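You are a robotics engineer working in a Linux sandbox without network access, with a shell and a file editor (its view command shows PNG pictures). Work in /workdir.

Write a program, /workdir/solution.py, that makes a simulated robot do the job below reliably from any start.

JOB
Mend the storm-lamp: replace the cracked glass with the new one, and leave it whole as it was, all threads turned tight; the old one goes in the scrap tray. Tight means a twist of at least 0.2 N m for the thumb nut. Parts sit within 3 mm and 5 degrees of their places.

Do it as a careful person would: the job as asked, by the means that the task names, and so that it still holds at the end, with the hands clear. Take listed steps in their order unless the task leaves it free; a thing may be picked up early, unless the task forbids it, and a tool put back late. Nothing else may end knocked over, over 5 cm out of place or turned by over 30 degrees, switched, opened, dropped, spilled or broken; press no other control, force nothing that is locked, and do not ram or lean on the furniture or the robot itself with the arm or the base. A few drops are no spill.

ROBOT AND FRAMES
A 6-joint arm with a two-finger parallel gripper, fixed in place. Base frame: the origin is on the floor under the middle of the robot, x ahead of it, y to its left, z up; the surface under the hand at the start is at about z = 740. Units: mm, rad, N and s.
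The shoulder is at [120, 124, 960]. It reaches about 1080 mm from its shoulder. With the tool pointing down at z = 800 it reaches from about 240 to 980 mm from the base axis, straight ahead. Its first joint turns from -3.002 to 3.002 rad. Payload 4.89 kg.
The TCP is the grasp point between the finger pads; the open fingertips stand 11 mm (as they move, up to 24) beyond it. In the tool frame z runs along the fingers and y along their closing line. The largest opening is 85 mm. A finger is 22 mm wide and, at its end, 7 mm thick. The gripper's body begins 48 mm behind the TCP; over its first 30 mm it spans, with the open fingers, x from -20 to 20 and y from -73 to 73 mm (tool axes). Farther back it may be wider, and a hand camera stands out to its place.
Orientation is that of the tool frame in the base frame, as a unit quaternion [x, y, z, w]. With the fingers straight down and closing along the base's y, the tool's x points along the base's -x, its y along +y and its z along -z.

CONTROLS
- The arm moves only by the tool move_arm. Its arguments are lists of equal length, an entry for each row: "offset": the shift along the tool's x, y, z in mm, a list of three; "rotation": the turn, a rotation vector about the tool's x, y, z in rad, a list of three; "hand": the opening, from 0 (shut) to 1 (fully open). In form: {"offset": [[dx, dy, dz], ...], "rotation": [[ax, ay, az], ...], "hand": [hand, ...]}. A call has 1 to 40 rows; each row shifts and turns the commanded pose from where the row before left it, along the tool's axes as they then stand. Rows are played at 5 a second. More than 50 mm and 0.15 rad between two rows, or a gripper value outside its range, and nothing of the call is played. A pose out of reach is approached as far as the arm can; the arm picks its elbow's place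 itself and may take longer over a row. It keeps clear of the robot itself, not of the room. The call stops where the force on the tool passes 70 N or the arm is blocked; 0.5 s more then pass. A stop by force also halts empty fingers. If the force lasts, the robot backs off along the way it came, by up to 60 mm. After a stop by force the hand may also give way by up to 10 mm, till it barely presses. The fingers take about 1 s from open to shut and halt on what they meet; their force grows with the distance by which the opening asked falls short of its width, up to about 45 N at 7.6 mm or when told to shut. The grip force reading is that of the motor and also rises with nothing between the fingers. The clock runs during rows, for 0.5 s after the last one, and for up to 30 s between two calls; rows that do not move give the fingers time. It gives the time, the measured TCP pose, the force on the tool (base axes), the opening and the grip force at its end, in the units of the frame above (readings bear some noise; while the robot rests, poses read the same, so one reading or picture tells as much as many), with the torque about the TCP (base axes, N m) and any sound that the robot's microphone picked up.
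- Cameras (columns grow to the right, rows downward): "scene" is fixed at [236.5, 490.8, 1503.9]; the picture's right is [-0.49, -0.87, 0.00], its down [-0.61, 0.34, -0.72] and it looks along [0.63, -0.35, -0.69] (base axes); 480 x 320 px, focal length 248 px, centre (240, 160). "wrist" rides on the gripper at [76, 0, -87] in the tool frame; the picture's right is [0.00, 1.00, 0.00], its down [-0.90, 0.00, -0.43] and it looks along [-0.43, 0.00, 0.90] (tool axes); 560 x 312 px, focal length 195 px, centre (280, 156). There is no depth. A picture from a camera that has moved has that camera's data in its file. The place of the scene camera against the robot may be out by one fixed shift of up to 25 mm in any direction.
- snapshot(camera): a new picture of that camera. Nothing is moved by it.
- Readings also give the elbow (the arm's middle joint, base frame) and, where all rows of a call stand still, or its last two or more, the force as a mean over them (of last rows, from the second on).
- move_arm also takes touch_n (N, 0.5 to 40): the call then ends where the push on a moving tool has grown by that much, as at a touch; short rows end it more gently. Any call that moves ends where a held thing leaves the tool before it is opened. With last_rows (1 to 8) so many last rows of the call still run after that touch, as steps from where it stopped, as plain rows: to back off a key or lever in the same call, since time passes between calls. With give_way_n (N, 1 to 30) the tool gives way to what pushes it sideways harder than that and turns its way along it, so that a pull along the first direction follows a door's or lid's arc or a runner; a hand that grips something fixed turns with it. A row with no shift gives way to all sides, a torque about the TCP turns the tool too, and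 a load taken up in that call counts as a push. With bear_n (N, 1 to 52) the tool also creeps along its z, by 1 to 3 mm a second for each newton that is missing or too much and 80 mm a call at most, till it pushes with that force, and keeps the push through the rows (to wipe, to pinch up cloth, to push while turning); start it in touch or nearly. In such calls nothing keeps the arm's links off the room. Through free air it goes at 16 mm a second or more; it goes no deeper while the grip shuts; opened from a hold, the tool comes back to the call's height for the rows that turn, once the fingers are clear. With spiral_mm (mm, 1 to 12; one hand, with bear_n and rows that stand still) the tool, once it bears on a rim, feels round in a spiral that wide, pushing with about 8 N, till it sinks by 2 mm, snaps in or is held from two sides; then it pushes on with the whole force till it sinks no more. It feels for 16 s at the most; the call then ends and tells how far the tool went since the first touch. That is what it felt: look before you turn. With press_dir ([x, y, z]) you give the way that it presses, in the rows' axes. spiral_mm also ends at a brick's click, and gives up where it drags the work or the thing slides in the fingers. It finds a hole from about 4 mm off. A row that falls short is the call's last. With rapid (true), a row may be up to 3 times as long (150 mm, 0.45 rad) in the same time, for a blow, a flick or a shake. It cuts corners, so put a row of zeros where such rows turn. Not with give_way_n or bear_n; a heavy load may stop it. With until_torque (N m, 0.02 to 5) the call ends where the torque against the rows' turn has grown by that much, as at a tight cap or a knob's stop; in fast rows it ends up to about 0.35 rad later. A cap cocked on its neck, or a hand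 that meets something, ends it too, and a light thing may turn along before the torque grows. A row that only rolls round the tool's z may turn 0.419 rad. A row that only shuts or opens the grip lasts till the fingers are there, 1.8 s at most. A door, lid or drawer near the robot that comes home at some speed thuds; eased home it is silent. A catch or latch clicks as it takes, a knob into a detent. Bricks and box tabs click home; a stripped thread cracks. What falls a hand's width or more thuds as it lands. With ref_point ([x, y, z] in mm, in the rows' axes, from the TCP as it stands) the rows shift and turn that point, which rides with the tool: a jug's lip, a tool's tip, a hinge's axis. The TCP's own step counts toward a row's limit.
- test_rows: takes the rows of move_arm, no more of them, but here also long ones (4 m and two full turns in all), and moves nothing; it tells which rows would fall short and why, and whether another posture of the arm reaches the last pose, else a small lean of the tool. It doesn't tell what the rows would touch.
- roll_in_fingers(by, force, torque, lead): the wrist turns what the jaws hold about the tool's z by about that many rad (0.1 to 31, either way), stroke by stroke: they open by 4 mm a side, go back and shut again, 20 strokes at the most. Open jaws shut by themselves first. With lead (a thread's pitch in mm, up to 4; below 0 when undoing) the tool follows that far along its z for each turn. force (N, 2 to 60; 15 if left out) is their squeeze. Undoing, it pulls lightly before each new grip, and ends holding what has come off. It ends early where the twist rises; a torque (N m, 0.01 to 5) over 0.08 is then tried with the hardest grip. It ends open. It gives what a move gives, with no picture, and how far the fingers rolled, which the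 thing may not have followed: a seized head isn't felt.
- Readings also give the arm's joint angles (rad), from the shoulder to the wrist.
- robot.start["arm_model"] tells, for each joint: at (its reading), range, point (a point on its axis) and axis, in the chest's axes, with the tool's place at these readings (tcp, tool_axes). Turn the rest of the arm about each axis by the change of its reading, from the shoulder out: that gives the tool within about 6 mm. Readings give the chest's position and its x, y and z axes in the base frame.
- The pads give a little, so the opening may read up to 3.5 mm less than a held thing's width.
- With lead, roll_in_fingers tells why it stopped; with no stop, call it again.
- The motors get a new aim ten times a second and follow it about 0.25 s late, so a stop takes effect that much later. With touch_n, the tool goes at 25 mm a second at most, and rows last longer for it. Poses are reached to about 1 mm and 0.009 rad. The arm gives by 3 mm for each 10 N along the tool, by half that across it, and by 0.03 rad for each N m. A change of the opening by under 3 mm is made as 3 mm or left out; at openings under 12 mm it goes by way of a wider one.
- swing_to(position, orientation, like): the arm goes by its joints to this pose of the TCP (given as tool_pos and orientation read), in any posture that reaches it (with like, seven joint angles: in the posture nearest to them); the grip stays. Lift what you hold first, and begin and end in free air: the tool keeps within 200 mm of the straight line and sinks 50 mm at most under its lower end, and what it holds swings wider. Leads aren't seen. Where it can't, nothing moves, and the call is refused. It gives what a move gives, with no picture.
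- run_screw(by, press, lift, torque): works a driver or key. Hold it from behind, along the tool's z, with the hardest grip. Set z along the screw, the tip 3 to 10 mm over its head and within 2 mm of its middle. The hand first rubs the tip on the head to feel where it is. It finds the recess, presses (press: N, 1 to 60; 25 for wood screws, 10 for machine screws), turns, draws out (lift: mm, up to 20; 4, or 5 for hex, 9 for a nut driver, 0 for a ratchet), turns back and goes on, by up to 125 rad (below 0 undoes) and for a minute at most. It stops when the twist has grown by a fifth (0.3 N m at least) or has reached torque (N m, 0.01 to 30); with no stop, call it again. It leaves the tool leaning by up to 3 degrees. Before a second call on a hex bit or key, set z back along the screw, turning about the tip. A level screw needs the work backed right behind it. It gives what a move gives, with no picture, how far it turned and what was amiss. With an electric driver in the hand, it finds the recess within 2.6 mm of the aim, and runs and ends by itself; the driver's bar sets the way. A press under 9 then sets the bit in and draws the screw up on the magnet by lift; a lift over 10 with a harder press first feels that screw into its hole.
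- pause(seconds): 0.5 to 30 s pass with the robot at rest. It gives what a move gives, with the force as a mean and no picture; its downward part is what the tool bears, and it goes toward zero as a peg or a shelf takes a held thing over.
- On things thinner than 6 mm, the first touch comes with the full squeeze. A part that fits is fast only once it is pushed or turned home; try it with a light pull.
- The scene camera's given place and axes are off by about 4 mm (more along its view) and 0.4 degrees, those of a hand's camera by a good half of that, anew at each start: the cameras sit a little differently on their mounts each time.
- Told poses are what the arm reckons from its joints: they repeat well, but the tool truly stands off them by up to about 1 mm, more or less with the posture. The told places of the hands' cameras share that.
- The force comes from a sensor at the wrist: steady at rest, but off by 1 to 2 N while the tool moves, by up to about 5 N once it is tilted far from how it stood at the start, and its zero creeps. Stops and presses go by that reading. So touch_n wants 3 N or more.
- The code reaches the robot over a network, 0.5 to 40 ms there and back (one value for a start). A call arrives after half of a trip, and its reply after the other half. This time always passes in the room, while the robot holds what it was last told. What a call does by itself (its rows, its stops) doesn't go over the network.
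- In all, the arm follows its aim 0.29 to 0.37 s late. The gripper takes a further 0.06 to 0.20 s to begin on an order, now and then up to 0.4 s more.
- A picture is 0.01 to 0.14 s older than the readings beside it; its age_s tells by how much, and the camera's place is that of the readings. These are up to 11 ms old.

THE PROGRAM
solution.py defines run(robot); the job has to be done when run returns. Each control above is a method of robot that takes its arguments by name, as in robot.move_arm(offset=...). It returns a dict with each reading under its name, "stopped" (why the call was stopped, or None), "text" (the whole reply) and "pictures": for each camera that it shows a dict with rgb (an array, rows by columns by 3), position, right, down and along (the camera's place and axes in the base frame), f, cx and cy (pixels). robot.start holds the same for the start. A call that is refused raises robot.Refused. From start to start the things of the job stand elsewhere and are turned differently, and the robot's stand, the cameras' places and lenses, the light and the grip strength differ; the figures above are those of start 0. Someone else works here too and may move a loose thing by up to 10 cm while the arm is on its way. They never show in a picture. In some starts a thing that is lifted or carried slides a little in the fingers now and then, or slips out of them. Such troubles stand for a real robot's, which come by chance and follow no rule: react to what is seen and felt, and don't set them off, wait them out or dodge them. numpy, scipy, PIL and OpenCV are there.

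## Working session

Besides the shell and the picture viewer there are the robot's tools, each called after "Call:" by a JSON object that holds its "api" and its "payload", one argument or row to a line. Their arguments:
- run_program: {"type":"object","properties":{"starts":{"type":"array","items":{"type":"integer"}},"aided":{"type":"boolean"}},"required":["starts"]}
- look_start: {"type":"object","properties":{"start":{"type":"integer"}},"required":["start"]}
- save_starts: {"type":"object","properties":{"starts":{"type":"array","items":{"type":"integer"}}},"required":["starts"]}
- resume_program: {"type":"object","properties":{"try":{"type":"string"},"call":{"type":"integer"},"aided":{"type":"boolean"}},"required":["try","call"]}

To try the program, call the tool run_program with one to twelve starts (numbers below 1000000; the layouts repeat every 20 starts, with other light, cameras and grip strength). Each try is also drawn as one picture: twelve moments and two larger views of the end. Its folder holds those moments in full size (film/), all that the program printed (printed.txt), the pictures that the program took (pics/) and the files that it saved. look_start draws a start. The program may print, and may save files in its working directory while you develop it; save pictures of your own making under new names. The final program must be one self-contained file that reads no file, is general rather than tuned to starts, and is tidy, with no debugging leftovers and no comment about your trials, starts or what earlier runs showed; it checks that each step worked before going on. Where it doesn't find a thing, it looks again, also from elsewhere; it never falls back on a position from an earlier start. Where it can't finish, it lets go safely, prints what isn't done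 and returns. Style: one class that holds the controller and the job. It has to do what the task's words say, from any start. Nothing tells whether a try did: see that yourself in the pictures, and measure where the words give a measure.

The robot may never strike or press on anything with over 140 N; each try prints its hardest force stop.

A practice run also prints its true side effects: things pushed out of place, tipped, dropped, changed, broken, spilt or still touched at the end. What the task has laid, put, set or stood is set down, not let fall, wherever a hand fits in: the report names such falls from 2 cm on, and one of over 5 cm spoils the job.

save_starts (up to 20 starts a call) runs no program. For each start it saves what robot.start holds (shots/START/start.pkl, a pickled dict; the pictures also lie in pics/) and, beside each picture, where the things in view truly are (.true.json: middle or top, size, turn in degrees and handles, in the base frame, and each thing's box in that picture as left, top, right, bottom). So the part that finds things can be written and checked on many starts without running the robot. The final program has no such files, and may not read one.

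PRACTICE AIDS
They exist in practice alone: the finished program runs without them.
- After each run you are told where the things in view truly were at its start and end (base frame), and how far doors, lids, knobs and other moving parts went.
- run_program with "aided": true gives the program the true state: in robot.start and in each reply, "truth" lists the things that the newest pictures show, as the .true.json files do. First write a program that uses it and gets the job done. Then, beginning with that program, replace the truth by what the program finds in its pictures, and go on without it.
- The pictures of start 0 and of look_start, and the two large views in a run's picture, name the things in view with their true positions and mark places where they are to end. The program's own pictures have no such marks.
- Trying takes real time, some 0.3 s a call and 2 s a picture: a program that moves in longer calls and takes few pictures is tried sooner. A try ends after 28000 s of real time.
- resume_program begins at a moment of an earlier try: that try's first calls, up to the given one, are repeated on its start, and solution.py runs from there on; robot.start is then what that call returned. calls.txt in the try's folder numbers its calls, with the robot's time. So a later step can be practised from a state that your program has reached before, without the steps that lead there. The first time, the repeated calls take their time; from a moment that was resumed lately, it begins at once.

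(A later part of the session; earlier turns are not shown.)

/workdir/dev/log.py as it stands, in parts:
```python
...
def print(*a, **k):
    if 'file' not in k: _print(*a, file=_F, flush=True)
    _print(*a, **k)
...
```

```bash
cd /workdir && grep -E "check_grasp (True|False) \([-0-9. ]+ -(3[6-9]|4[0-9]|5[0-9])\.[0-9] " runs/02[2-9]*/log.txt runs/0[34]*/log.txt | awk '{print $6}' | sort | uniq -c; grep -E -A5 "check_grasp True \([-0-9. ]+ -(3[6-9]|4[0-9]|5[0-9])\.[0-9] " runs/0*/log.txt | grep -E "check_grasp|insert|Setback|feel" | cut -c1-190 | tail -30;  grep -hE "check_grasp False \([-0-9. ]+ -(3[6-9]|4[0-9]|5[0-9])\.[0-9] " runs/02[2-9]*/log.txt runs/0[34]*/log.txt | sed -E 's/.*check_grasp False (\([^)]*\)).*/\1/' | tr '\n' ' '
```

```text
     64 False
      5 True
runs/014_start8/log.txt-  433 c232 p53   feel True (599.8 409.9 873.0 h90.0 l0.2) F[-0.2, 0.4, 1.4] 
runs/014_start8/log.txt-  433 c232 p53   insert True 
runs/018_start3/log.txt:  173 c98 p37   check_grasp True (72.1 0.3 -37.3 h157.8 l63.3) err[0.  0.6 0. ] y112.0 t0 [0.89, 0.47, 0.51, 0.89, 0.58, 0.42, 0.42, 0.49, 0.3, 0.71]
runs/018_start3/log.txt-  173 c99 p38   check_grasp False (72.1 0.4 -37.3 h157.8 l63.3) err[0.1 0.6 0. ] y112.0 t0 [0.87, 0.45, 0.55, 0.58, 0.53, 0.38, 0.4, 0.46, 0.31, 0.88]
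runs/018_start3/log.txt-  175 c100 p38   feel False (600.4 44.0 748.2 h102.3 l0.9) F[-0.3, 0.7, 2.1] 
runs/018_start3/log.txt-  177 c101 p38   feel True (600.5 44.4 739.9 h102.4 l0.7) F[0.0, 1.4, 3.3] 
runs/021_start17/log.txt:  288 c143 p30    check_grasp True (-0.6 -0.2 -42.9 h-7.0 l0.6) err[-1.  -0.6 -0.2] y-164.0 t0 [0.99, 0.99, 0.99, 0.99, 0.99, 0.98, 0.99, 0.99, 0.99, 0.75]
runs/021_start17/log.txt-  290 c145 p31    check_grasp False (-0.6 -0.2 -42.9 h-6.9 l0.6) err[-0.9 -0.   0.1] y173.0 t1 [0.99, 0.99, 0.99, 0.99, 0.99, 0.99, 0.99, 0.99, 0.99, 1.0]
runs/021_start17/log.txt-  291 c146 p31    feel False (530.1 65.0 748.4 h-6.9 l0.1) F[0.2, 0.0, -1.0] 
runs/021_start17/log.txt-  293 c147 p31    feel True (530.2 64.7 740.4 h-6.9 l0.1) F[0.3, 0.3, 0.0] 
runs/022_start18/log.txt:  494 c281 p71   check_grasp True (71.5 -0.9 -38.4 h171.3 l62.9) err[ 0.2  2.  -0.5] y-103.0 t179 [0.78, 0.52, 0.47, 0.79, 0.47, 0.48, 0.43, 0.47, 0.39, 0.55]
runs/022_start18/log.txt-  496 c283 p72   check_grasp False (71.8 -0.8 -38.4 h171.3 l62.9) err[ 0.1  1.9 -1.6] y-80.0 t180 [0.78, 0.51, 0.5, 0.64, 0.49, 0.5, 0.29, 0.41, 0.35, 0.76]
runs/022_start18/log.txt-  498 c284 p72   feel False (455.3 -123.8 748.5 h86.0 l0.4) F[-1.4, 0.4, -0.1] 
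runs/022_start18/log.txt-  500 c285 p72   feel True (455.4 -124.2 738.7 h85.9 l0.4) F[-1.5, 0.3, 1.7] 
runs/022_start19/log.txt:  485 c273 p69   check_grasp True (70.2 0.3 -36.4 h-155.8 l63.2) err[0.2 1.6 0.1] y82.0 t0 [0.64, 0.39, 0.37, 0.49, 0.4, 0.5, 0.39, 0.33, 0.27, 0.5]
runs/022_start19/log.txt-  487 c275 p70   check_grasp False (70.4 0.2 -36.4 h-155.8 l63.2) err[-0.2  1.3 -0.2] y104.0 t0 [0.64, 0.37, 0.47, 0.5, 0.38, 0.47, 0.26, 0.31, 0.23, 0.64]
runs/022_start19/log.txt-  489 c276 p70   feel False (408.6 170.8 747.8 h124.1 l0.2) F[1.3, 1.1, 2.0] 
runs/022_start19/log.txt-  491 c277 p70   feel True (408.8 170.9 740.1 h123.8 l0.2) F[1.3, 1.2, 2.9] 
runs/023_start13/log.txt:  404 c210 p51   check_grasp True (0.5 -0.6 -42.1 h0.0 l0.7) err[ 0.3  1.5 -0.9] y-90.0 t0 [0.96, 0.96, 0.96, 0.95, 0.96, 0.96, 0.95, 0.96, 0.96, 0.81]
runs/023_start13/log.txt-  409 c213 p52   feel False (700.0 260.9 893.7 h90.2 l0.2) F[0.0, 0.2, -0.1] 
runs/023_start13/log.txt-  419 c218 p52   feel True (700.2 260.7 872.2 h90.1 l0.2) F[-0.1, 0.1, 1.5] 
runs/023_start13/log.txt-  419 c218 p52   insert True 
runs/024_start23/log.txt:  300 c155 p29    check_grasp True (-0.6 -0.8 -43.0 h-0.2 l0.5) err[ 0.3 -0.3 -1.2] y0.0 t0 [0.98, 0.97, 0.98, 0.97, 0.97, 0.98, 0.98, 0.97, 0.98, 0.79]
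runs/024_start23/log.txt-  301 c157 p30    check_grasp False (-0.5 -0.8 -43.0 h-0.2 l0.5) err[ 0.2 -0.6 -0.6] y0.0 t1 [0.97, 0.97, 0.97, 0.97, 0.97, 0.97, 0.97, 0.97, 0.97, 0.99]
runs/024_start23/log.txt-  303 c158 p30    feel False (530.1 -35.1 748.0 h-0.3 l0.3) F[-0.4, 0.0, -1.1] 
runs/024_start23/log.txt-  306 c159 p30    feel True (530.1 -35.1 739.2 h-0.3 l0.3) F[-0.4, -0.3, -0.3] 
runs/024_start35/log.txt:  404 c213 p51   check_grasp True (-0.2 -1.2 -58.3 h0.1 l1.5) err[ 0.5 -0.5 -0.5] y-90.0 t1 [1.0, 1.0, 1.0, 1.0, 1.0, 1.0, 1.0, 1.0, 1.0, 0.25]
runs/024_start35/log.txt-  409 c216 p52   feel False (650.8 359.7 894.0 h-89.9 l0.3) F[0.9, 0.2, 0.1] 
runs/024_start35/log.txt-  418 c221 p52   feel True (651.1 359.9 872.4 h-89.9 l0.4) F[0.4, -0.4, 1.3] 
runs/024_start35/log.txt-  418 c221 p52   insert True 
(-0.1 0.6 -40.7 h0.3 l0.4) (71.3 0.6 -37.4 h-171.3 l63.0) (0.0 -0.1 -41.7 h-0.9 l0.2) (71.8 -0.8 -38.4 h171.3 l62.9) (1.0 0.1 -40.8 h-0.1 l0.2) (70.4 0.2 -36.4 h-155.8 l63.2) (73.3 -0.5 -36.8 h-172.1 l63.1) (0.6 -0.4 -41.9 h-0.1 l0.5) (-0.1 0.5 -41.1 h179.8 l0.4) (-1.2 0.0 -41.4 h-1.0 l0.0) (0.6 0.5 -40.4 h-0.4 l0.4) (-0.1 0.1 -40.7 h179.5 l0.1) (-0.0 -0.2 -40.9 h179.6 l0.3) (-0.5 -0.0 -40.4 h-179.8 l0.3) (-0.3 -0.3 -41.2 h-179.8 l0.3) (0.2 -0.0 -41.3 h179.8 l0.3) (0.5 0.1 -40.6 h-0.5 l0.2) (0.0 -0.5 -41.4 h0.0 l0.6) (-0.3 0.5 -41.6 h0.7 l0.3) (-0.1 0.2 -41.3 h-0.4 l0.3) (0.0 0.1 -41.5 h179.5 l0.3) (1.0 0.0 -40.5 h179.5 l0.1) (-0.0 -0.1 -40.5 h-0.2 l0.2) (0.1 0.5 -40.5 h0.2 l0.3) (-0.9 -0.1 -41.8 h179.8 l0.2) (-0.5 0.3 -40.9 h-179.4 l0.5) (-0.3 0.1 -41.7 h179.3 l0.0) (0.5 0.0 -41.9 h-179.8 l0.2) (0.1 -0.0 -41.2 h-0.7 l0.2) (-0.2 0.3 -40.7 h0.0 l0.3) (-0.1 -0.3 -40.4 h-0.6 l0.3) (-0.0 0.2 -40.8 h0.4 l0.5) (0.5 -0.1 -41.3 h-5.5 l0.3) (0.2 -0.7 -41.0 h4.6 l0.2) (-0.8 0.7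 -41.4 h-4.9 l0.3) (0.1 0.0 -41.2 h0.4 l0.3) (-0.5 -0.8 -43.0 h-0.2 l0.5) (1.4 0.1 -41.9 h0.1 l0.0) (0.3 0.4 -41.0 h-0.5 l0.3) (0.0 0.1 -41.1 h0.1 l0.3) (0.4 -0.7 -40.9 h-0.1 l0.2) (-0.4 0.2 -41.5 h0.7 l0.5) (0.3 0.1 -41.5 h-0.4 l0.4) (-0.0 -0.3 -41.1 h-0.4 l0.1) (-0.9 -0.5 -41.4 h-1.0 l0.2) (0.7 -0.2 -41.4 h-0.1 l0.1) (-0.2 -0.3 -40.9 h-0.2 l0.0) (0.2 -0.3 -42.1 h0.2 l0.1) (0.4 0.6 -40.5 h-5.5 l0.3) (0.1 -0.1 -41.7 h-0.3 l0.4) (-0.0 0.1 -41.2 h0.4 l0.1) (-0.3 -0.3 -42.1 h0.3 l0.2) (-0.1 -0.1 -41.2 h-0.7 l0.1) (0.4 -0.0 -41.4 h0.4 l0.1) (0.4 0.1 -40.4 h-0.3 l0.1) (-0.1 0.3 -40.9 h0.6 l0.3) (0.4 -0.5 -41.1 h0.2 l0.0) (0.8 0.5 -41.4 h0.1 l0.4) (-0.2 -0.2 -40.4 h-0.5 l0.1) (-0.5 0.3 -41.1 h0.2 l0.5) (-0.1 0.4 -41.3 h0.0 l0.5) (0.6 0.1 -40.3 h0.2 l0.1) (0.7 0.4 -41.1 h4.9 l0.3) (0.8 0.1 -41.4 h0.2 l0.2) 
```

Call:
{"api": "run_program", "payload": {
  "starts": [821308,831409,841510,851611,861712,871813,881914,892015,902116,912217,922318,932419]
}}

```text
start 821308: the program ran to its end; ended at 706 s after 396 calls; force stops 0; side effects: none; picture: runs/050_start821308/film.png
truly, at the start (base frame, mm): new glass middle [566.0, 240.0, 790.0], turned -139.0 degrees; storm-lamp hood middle [600.0, 410.0, 899.0], turned -90.0 degrees; thumb nut middle [600.0, 470.0, 893.0], turned -90.0 degrees; thumb nut middle [600.0, 350.0, 893.0], turned -90.0 degrees; cracked glass middle [600.0, 410.0, 830.0], turned -90.0 degrees; scrap tray top [560.0, 718.0, 744.0], turned -79.0 degrees; leaflet middle [833.0, 107.0, 873.0], turned -100.0 degrees
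truly, at the end (base frame, mm): new glass middle [600.0, 409.0, 830.0], turned -165.0 degrees; storm-lamp hood middle [599.0, 410.0, 899.0], turned -91.0 degrees; thumb nut middle [600.0, 470.0, 893.0], turned -15.0 degrees; thumb nut middle [599.0, 350.0, 893.0], turned -17.0 degrees; cracked glass middle [560.0, 720.0, 794.0], turned -99.0 degrees; scrap tray top [560.0, 718.0, 744.0], turned -79.0 degrees; storm-lamp base middle [600.0, 410.0, 818.0], turned -90.0 degrees
The lamp is mended and the cracked glass is scrapped.

start 831409: the program ran to its end; ended at 693 s after 366 calls; force stops 0; side effects: none; picture: runs/050_start831409/film.png
truly, at the start (base frame, mm): new glass middle [591.0, 14.0, 790.0], turned -4.0 degrees; storm-lamp hood middle [650.0, 260.0, 899.0], turned -90.0 degrees; thumb nut middle [650.0, 320.0, 893.0], turned -90.0 degrees; thumb nut middle [650.0, 200.0, 893.0], turned -90.0 degrees; cracked glass middle [650.0, 260.0, 830.0], turned -90.0 degrees; scrap tray top [799.0, 495.0, 744.0], turned -123.0 degrees; storm-lamp base middle [650.0, 260.0, 818.0], turned -90.0 degrees; leaflet middle [920.0, 79.0, 873.0], turned -80.0 degrees
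truly, at the end (base frame, mm): new glass middle [650.0, 260.0, 830.0], turned -7.0 degrees; storm-lamp hood middle [649.0, 260.0, 899.0], turned -90.0 degrees; thumb nut middle [649.0, 320.0, 893.0], turned 15.0 degrees; thumb nut middle [650.0, 200.0, 893.0], turned 21.0 degrees; cracked glass middle [800.0, 496.0, 794.0], turned -122.0 degrees; scrap tray top [799.0, 495.0, 744.0], turned -123.0 degrees; storm-lamp base middle [650.0, 260.0, 818.0], turned -90.0 degrees
The lamp is mended and the cracked glass is scrapped.

start 841510: the program ran to its end; ended at 692 s after 369 calls; force stops 0; side effects: none; picture: runs/050_start841510/film.png
truly, at the start (base frame, mm): new glass middle [613.0, 55.0, 790.0], turned 123.0 degrees; storm-lamp hood middle [650.0, 260.0, 899.0], turned -90.0 degrees; thumb nut middle [650.0, 320.0, 893.0], turned -90.0 degrees; thumb nut middle [650.0, 200.0, 893.0], turned -90.0 degrees; cracked glass middle [650.0, 260.0, 830.0], turned -90.0 degrees; scrap tray top [795.0, 556.0, 744.0], turned -128.0 degrees; storm-lamp base middle [650.0, 260.0, 818.0], turned -90.0 degrees
truly, at the end (base frame, mm): new glass middle [651.0, 260.0, 830.0], turned 138.0 degrees; storm-lamp hood middle [650.0, 260.0, 899.0], turned -91.0 degrees; thumb nut middle [650.0, 320.0, 893.0], turned 39.0 degrees; thumb nut middle [649.0, 200.0, 893.0], turned -16.0 degrees; cracked glass middle [800.0, 556.0, 794.0], turned -16.0 degrees; scrap tray top [795.0, 556.0, 744.0], turned -128.0 degrees; storm-lamp base middle [650.0, 260.0, 818.0], turned -90.0 degrees
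The lamp is mended and the cracked glass is scrapped.

start 851611: the program ran to its end; ended at 714 s after 379 calls; force stops 0; side effects: none; picture: runs/050_start851611/film.png
truly, at the start (base frame, mm): new glass middle [593.0, 180.0, 790.0], turned 94.0 degrees; storm-lamp hood middle [600.0, 310.0, 899.0], turned -90.0 degrees; thumb nut middle [600.0, 370.0, 893.0], turned -90.0 degrees; thumb nut middle [600.0, 250.0, 893.0], turned -90.0 degrees; cracked glass middle [600.0, 310.0, 830.0], turned -90.0 degrees; scrap tray top [721.0, 546.0, 744.0], turned -111.0 degrees; storm-lamp base middle [600.0, 310.0, 818.0], turned -90.0 degrees; scrap tray middle [721.0, 546.0, 755.0], turned -111.0 degrees
truly, at the end (base frame, mm): new glass middle [600.0, 310.0, 830.0], turned 93.0 degrees; storm-lamp hood middle [600.0, 310.0, 899.0], turned -91.0 degrees; thumb nut middle [600.0, 370.0, 893.0], turned 8.0 degrees; thumb nut middle [599.0, 250.0, 893.0], turned 10.0 degrees; cracked glass middle [726.0, 550.0, 794.0], turned -111.0 degrees; scrap tray top [721.0, 546.0, 744.0], turned -111.0 degrees; storm-lamp base middle [599.0, 310.0, 818.0], turned -91.0 degrees
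The lamp is mended and the cracked glass is scrapped.

start 861712: the program ran to its end; ended at 699 s after 382 calls; force stops 0; side effects: none; picture: runs/050_start861712/film.png
truly, at the start (base frame, mm): new glass middle [670.0, -24.0, 790.0], turned -90.0 degrees; storm-lamp hood middle [600.0, 260.0, 899.0], turned -90.0 degrees; thumb nut middle [600.0, 320.0, 893.0], turned -90.0 degrees; thumb nut middle [600.0, 200.0, 893.0], turned -90.0 degrees; cracked glass middle [600.0, 260.0, 830.0], turned -90.0 degrees; scrap tray top [534.0, 524.0, 744.0], turned -85.0 degrees
truly, at the end (base frame, mm): new glass middle [599.0, 260.0, 830.0], turned -80.0 degrees; storm-lamp hood middle [599.0, 260.0, 899.0], turned -91.0 degrees; thumb nut middle [600.0, 320.0, 893.0], turned -4.0 degrees; thumb nut middle [599.0, 200.0, 893.0], turned 9.0 degrees; cracked glass middle [535.0, 525.0, 794.0], turned -105.0 degrees; scrap tray top [534.0, 524.0, 744.0], turned -85.0 degrees; storm-lamp base middle [599.0, 260.0, 818.0], turned -90.0 degrees; scrap tray middle [534.0, 524.0, 755.0], turned -85.0 degrees
The lamp is mended and the cracked glass is scrapped.

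start 871813: the program ran to its end; ended at 777 s after 414 calls; force stops 0; side effects: none; picture: runs/050_start871813/film.png
truly, at the start (base frame, mm): new glass middle [760.0, 93.0, 790.0], turned 126.0 degrees; storm-lamp hood middle [700.0, 260.0, 899.0], turned -90.0 degrees; thumb nut middle [700.0, 320.0, 893.0], turned -90.0 degrees; thumb nut middle [700.0, 200.0, 893.0], turned -90.0 degrees; cracked glass middle [700.0, 260.0, 830.0], turned -90.0 degrees; scrap tray top [616.0, 489.0, 744.0], turned -88.0 degrees
truly, at the end (base frame, mm): new glass middle [698.0, 260.0, 830.0], turned -155.0 degrees; storm-lamp hood middle [698.0, 260.0, 899.0], turned -90.0 degrees; thumb nut middle [699.0, 319.0, 893.0], turned -4.0 degrees; thumb nut middle [699.0, 199.0, 893.0], turned 13.0 degrees; cracked glass middle [616.0, 491.0, 794.0], turned -107.0 degrees; storm-lamp base middle [699.0, 259.0, 818.0], turned -90.0 degrees; scrap tray middle [616.0, 489.0, 755.0], turned -88.0 degrees
Setback (put the cracked glass in the scrap tray): the cracked glass has slipped out of the fingers.
Setback (fit the new glass): the new glass has slipped out of the fingers.
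The lamp is mended and the cracked glass is scrapped.

start 881914: the program ran to its end; ended at 693 s after 381 calls; force stops 0; side effects: none; picture: runs/050_start881914/film.png
truly, at the start (base frame, mm): new glass middle [623.0, 154.0, 790.0], turned 150.0 degrees; storm-lamp hood middle [650.0, 310.0, 899.0], turned -90.0 degrees; thumb nut middle [650.0, 370.0, 893.0], turned -90.0 degrees; thumb nut middle [650.0, 250.0, 893.0], turned -90.0 degrees; cracked glass middle [650.0, 310.0, 830.0], turned -90.0 degrees; scrap tray top [642.0, 604.0, 744.0], turned -53.0 degrees
truly, at the end (base frame, mm): new glass middle [649.0, 310.0, 830.0], turned 130.0 degrees; storm-lamp hood middle [649.0, 311.0, 899.0], turned -91.0 degrees; thumb nut middle [650.0, 370.0, 893.0], turned 15.0 degrees; thumb nut middle [649.0, 250.0, 893.0], turned -10.0 degrees; cracked glass middle [645.0, 606.0, 794.0], turned -99.0 degrees; scrap tray top [642.0, 604.0, 744.0], turned -53.0 degrees; storm-lamp base middle [650.0, 310.0, 818.0], turned -90.0 degrees
The lamp is mended and the cracked glass is scrapped.

start 892015: the program ran to its end; ended at 678 s after 363 calls; force stops 0; side effects: none; picture: runs/050_start892015/film.png
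truly, at the start (base frame, mm): new glass middle [780.0, 356.0, 790.0], turned 96.0 degrees; storm-lamp hood middle [650.0, 360.0, 899.0], turned -90.0 degrees; thumb nut middle [650.0, 420.0, 893.0], turned -90.0 degrees; thumb nut middle [650.0, 300.0, 893.0], turned -90.0 degrees; cracked glass middle [650.0, 360.0, 830.0], turned -90.0 degrees; scrap tray top [619.0, 580.0, 744.0], turned -59.0 degrees
truly, at the end (base frame, mm): new glass middle [650.0, 359.0, 830.0], turned 80.0 degrees; storm-lamp hood middle [649.0, 359.0, 899.0], turned -91.0 degrees; thumb nut middle [651.0, 419.0, 893.0], turned 4.0 degrees; thumb nut middle [648.0, 299.0, 893.0], turned 9.0 degrees; cracked glass middle [619.0, 580.0, 794.0], turned -104.0 degrees; scrap tray top [619.0, 580.0, 744.0], turned -59.0 degrees; storm-lamp base middle [650.0, 359.0, 818.0], turned -91.0 degrees; scrap tray middle [619.0, 580.0, 755.0], turned -59.0 degrees
The lamp is mended and the cracked glass is scrapped.

start 902116: the program ran to its end; ended at 723 s after 396 calls; force stops 0; side effects: none; picture: runs/050_start902116/film.png
truly, at the start (base frame, mm): new glass middle [576.0, 144.0, 790.0], turned 80.0 degrees; storm-lamp hood middle [600.0, 310.0, 899.0], turned -90.0 degrees; thumb nut middle [600.0, 370.0, 893.0], turned -90.0 degrees; thumb nut middle [600.0, 250.0, 893.0], turned -90.0 degrees; cracked glass middle [600.0, 310.0, 830.0], turned -90.0 degrees; scrap tray top [585.0, 603.0, 744.0], turned -93.0 degrees
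truly, at the end (base frame, mm): new glass middle [599.0, 310.0, 830.0], turned 63.0 degrees; storm-lamp hood middle [599.0, 311.0, 899.0], turned -92.0 degrees; thumb nut middle [601.0, 371.0, 893.0], turned 5.0 degrees; thumb nut middle [598.0, 251.0, 893.0], turned 9.0 degrees; cracked glass middle [591.0, 605.0, 794.0], turned -94.0 degrees; scrap tray top [585.0, 603.0, 744.0], turned -93.0 degrees; storm-lamp base middle [599.0, 311.0, 818.0], turned -91.0 degrees
The lamp is mended and the cracked glass is scrapped.

start 912217: the program ran to its end; ended at 712 s after 390 calls; force stops 0; side effects: none; picture: runs/050_start912217/film.png
truly, at the start (base frame, mm): new glass middle [565.0, 222.0, 790.0], turned -50.0 degrees; storm-lamp hood middle [600.0, 410.0, 899.0], turned -90.0 degrees; thumb nut middle [600.0, 470.0, 893.0], turned -90.0 degrees; thumb nut middle [600.0, 350.0, 893.0], turned -90.0 degrees; cracked glass middle [600.0, 410.0, 830.0], turned -90.0 degrees; scrap tray top [574.0, 618.0, 744.0], turned -121.0 degrees
truly, at the end (base frame, mm): new glass middle [599.0, 410.0, 830.0], turned -72.0 degrees; storm-lamp hood middle [599.0, 410.0, 899.0], turned -91.0 degrees; thumb nut middle [600.0, 470.0, 893.0], turned -19.0 degrees; thumb nut middle [599.0, 350.0, 893.0], turned -41.0 degrees; cracked glass middle [576.0, 620.0, 794.0], turned -116.0 degrees; scrap tray top [574.0, 618.0, 744.0], turned -121.0 degrees; storm-lamp base middle [600.0, 410.0, 818.0], turned -91.0 degrees; scrap tray middle [574.0, 618.0, 755.0], turned -121.0 degrees
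The lamp is mended and the cracked glass is scrapped.

start 922318: the program ran to its end; ended at 697 s after 377 calls; force stops 0; side effects: none; picture: runs/050_start922318/film.png
truly, at the start (base frame, mm): new glass middle [628.0, 35.0, 790.0], turned 142.0 degrees; storm-lamp hood middle [600.0, 210.0, 899.0], turned -90.0 degrees; thumb nut middle [600.0, 150.0, 893.0], turned -90.0 degrees; cracked glass middle [600.0, 210.0, 830.0], turned -90.0 degrees; scrap tray top [715.0, 525.0, 744.0], turned -59.0 degrees
truly, at the end (base frame, mm): new glass middle [600.0, 210.0, 830.0], turned 33.0 degrees; storm-lamp hood middle [600.0, 209.0, 899.0], turned -91.0 degrees; thumb nut middle [600.0, 270.0, 893.0], turned -12.0 degrees; thumb nut middle [600.0, 150.0, 893.0], turned 10.0 degrees; cracked glass middle [716.0, 525.0, 794.0], turned -104.0 degrees; scrap tray top [715.0, 525.0, 744.0], turned -59.0 degrees; storm-lamp base middle [600.0, 210.0, 818.0], turned -90.0 degrees
The lamp is mended and the cracked glass is scrapped.

start 932419: the program ran to its end; ended at 715 s after 374 calls; force stops 0; side effects: none; picture: runs/050_start932419/film.png
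truly, at the start (base frame, mm): new glass middle [533.0, -275.0, 790.0], turned 96.0 degrees; storm-lamp hood middle [600.0, 10.0, 899.0], turned -90.0 degrees; thumb nut middle [600.0, 70.0, 893.0], turned -90.0 degrees; thumb nut middle [600.0, -50.0, 893.0], turned -90.0 degrees; cracked glass middle [600.0, 10.0, 830.0], turned -90.0 degrees; scrap tray top [569.0, 264.0, 744.0], turned -124.0 degrees; leaflet middle [798.0, -163.0, 873.0], turned -91.0 degrees; storm-lamp base middle [600.0, 10.0, 818.0], turned -90.0 degrees
truly, at the end (base frame, mm): new glass middle [600.0, 11.0, 830.0], turned 25.0 degrees; storm-lamp hood middle [600.0, 11.0, 899.0], turned -90.0 degrees; thumb nut middle [600.0, 71.0, 893.0], turned -134.0 degrees; thumb nut middle [600.0, -49.0, 893.0], turned -140.0 degrees; cracked glass middle [569.0, 265.0, 794.0], turned -99.0 degrees; scrap tray top [569.0, 264.0, 744.0], turned -124.0 degrees; storm-lamp base middle [600.0, 11.0, 818.0], turned -90.0 degrees; scrap tray middle [569.0, 264.0, 755.0], turned -124.0 degrees; leaflet middle [798.0, -163.0, 873.0], turned -91.0 degrees
The lamp is mended and the cracked glass is scrapped.
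```

View /workdir/runs/050_start871813/film.png

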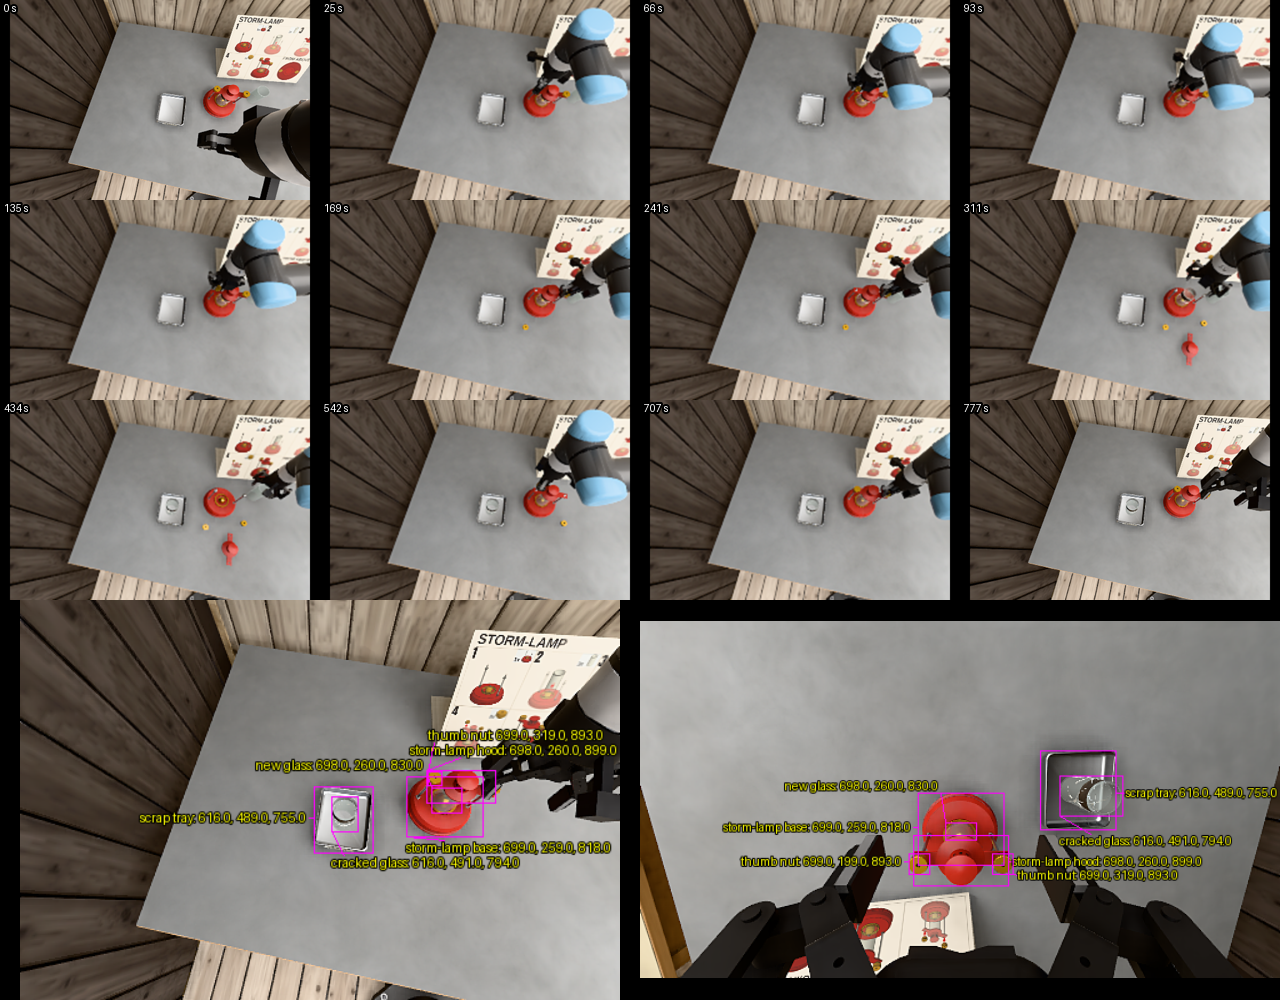

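```bash
cd /workdir && md5sum solution.py sol_049.py runs/050_start932419/solution.py runs/049_start700116/solution.py; grep -n -E "^\s*#" solution.py | cut -c1-150; grep -n -E "open\(|pickle|truth|import |^class |print\(" solution.py; python - <<'EOF'
import ast,re
src=open('/workdir/solution.py').read(); t=ast.parse(src)
names=[n.name for n in ast.walk(t) if isinstance(n,ast.FunctionDef)]+[x.id for n in t.body if isinstance(n,ast.Assign) for g in n.targets for x in ast.walk(g) if isinstance(x,ast.Name)]
print('unused:',[n for n in names if len(re.findall(r'\b%s\b'%n,src))<2])
EOF
grep -h Setback runs/049*/printed.txt runs/050*/printed.txt
```

```text
46f72aea3fc18471f4cf417f6f909466  solution.py
46f72aea3fc18471f4cf417f6f909466  sol_049.py
46f72aea3fc18471f4cf417f6f909466  runs/050_start932419/solution.py
46f72aea3fc18471f4cf417f6f909466  runs/049_start700116/solution.py
23:# ------------------------------------------------------------------ poses
80:# ------------------------------------------------------------------ the arm's build
141:# ------------------------------------------------------------------ models
230:# Each part has its origin in the middle of its foot; the lamp's x runs through both rods, the hood's along its arms.
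284:# ------------------------------------------------------------------ pictures
378:# ------------------------------------------------------------------ fitting models to pictures
520:# ------------------------------------------------------------------ finding a part that may lie anyhow
602:# ------------------------------------------------------------------ maps of the table
680:# ------------------------------------------------------------------ the job
701:        # A part is pinched at a height over its foot, a depth beyond the TCP; gape is the opening around it.
702:        # entry is how far over its seat it stops when it misses, thread how far it can be screwed down from there,
703:        # and fair a good enough fit of its outline.
765:    # -------------------------------------------------------------- steps
859:    # -------------------------------------------------------------- threads
929:    # -------------------------------------------------------------- handling
1124:    # -------------------------------------------------------------- looking
1318:    # -------------------------------------------------------------- planning
1384:    # -------------------------------------------------------------- moving
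6:from functools import lru_cache, partial
7:from itertools import pairwise, product
8:from types import SimpleNamespace
10:import cv2
11:import numpy as np
12:from scipy import ndimage
13:from scipy.linalg import block_diag
14:from scipy.spatial import ConvexHull
15:from scipy.spatial.transform import Rotation
691:class LampMender:
733:        print(f"Not done: {'; '.join(undone)}." if undone else "The lamp is mended and the cracked glass is scrapped.")
747:                print(f"Setback ({words}): {setback}.")
763:                print(f"Setback (free the hand): {setback}.")
unused: ['run', '__init__']
Setback (fit the hood): the hood does not go into its place.
Setback (put the cracked glass in the scrap tray): the cracked glass has slipped out of the fingers.
Setback (fit the new glass): the new glass has slipped out of the fingers.
```

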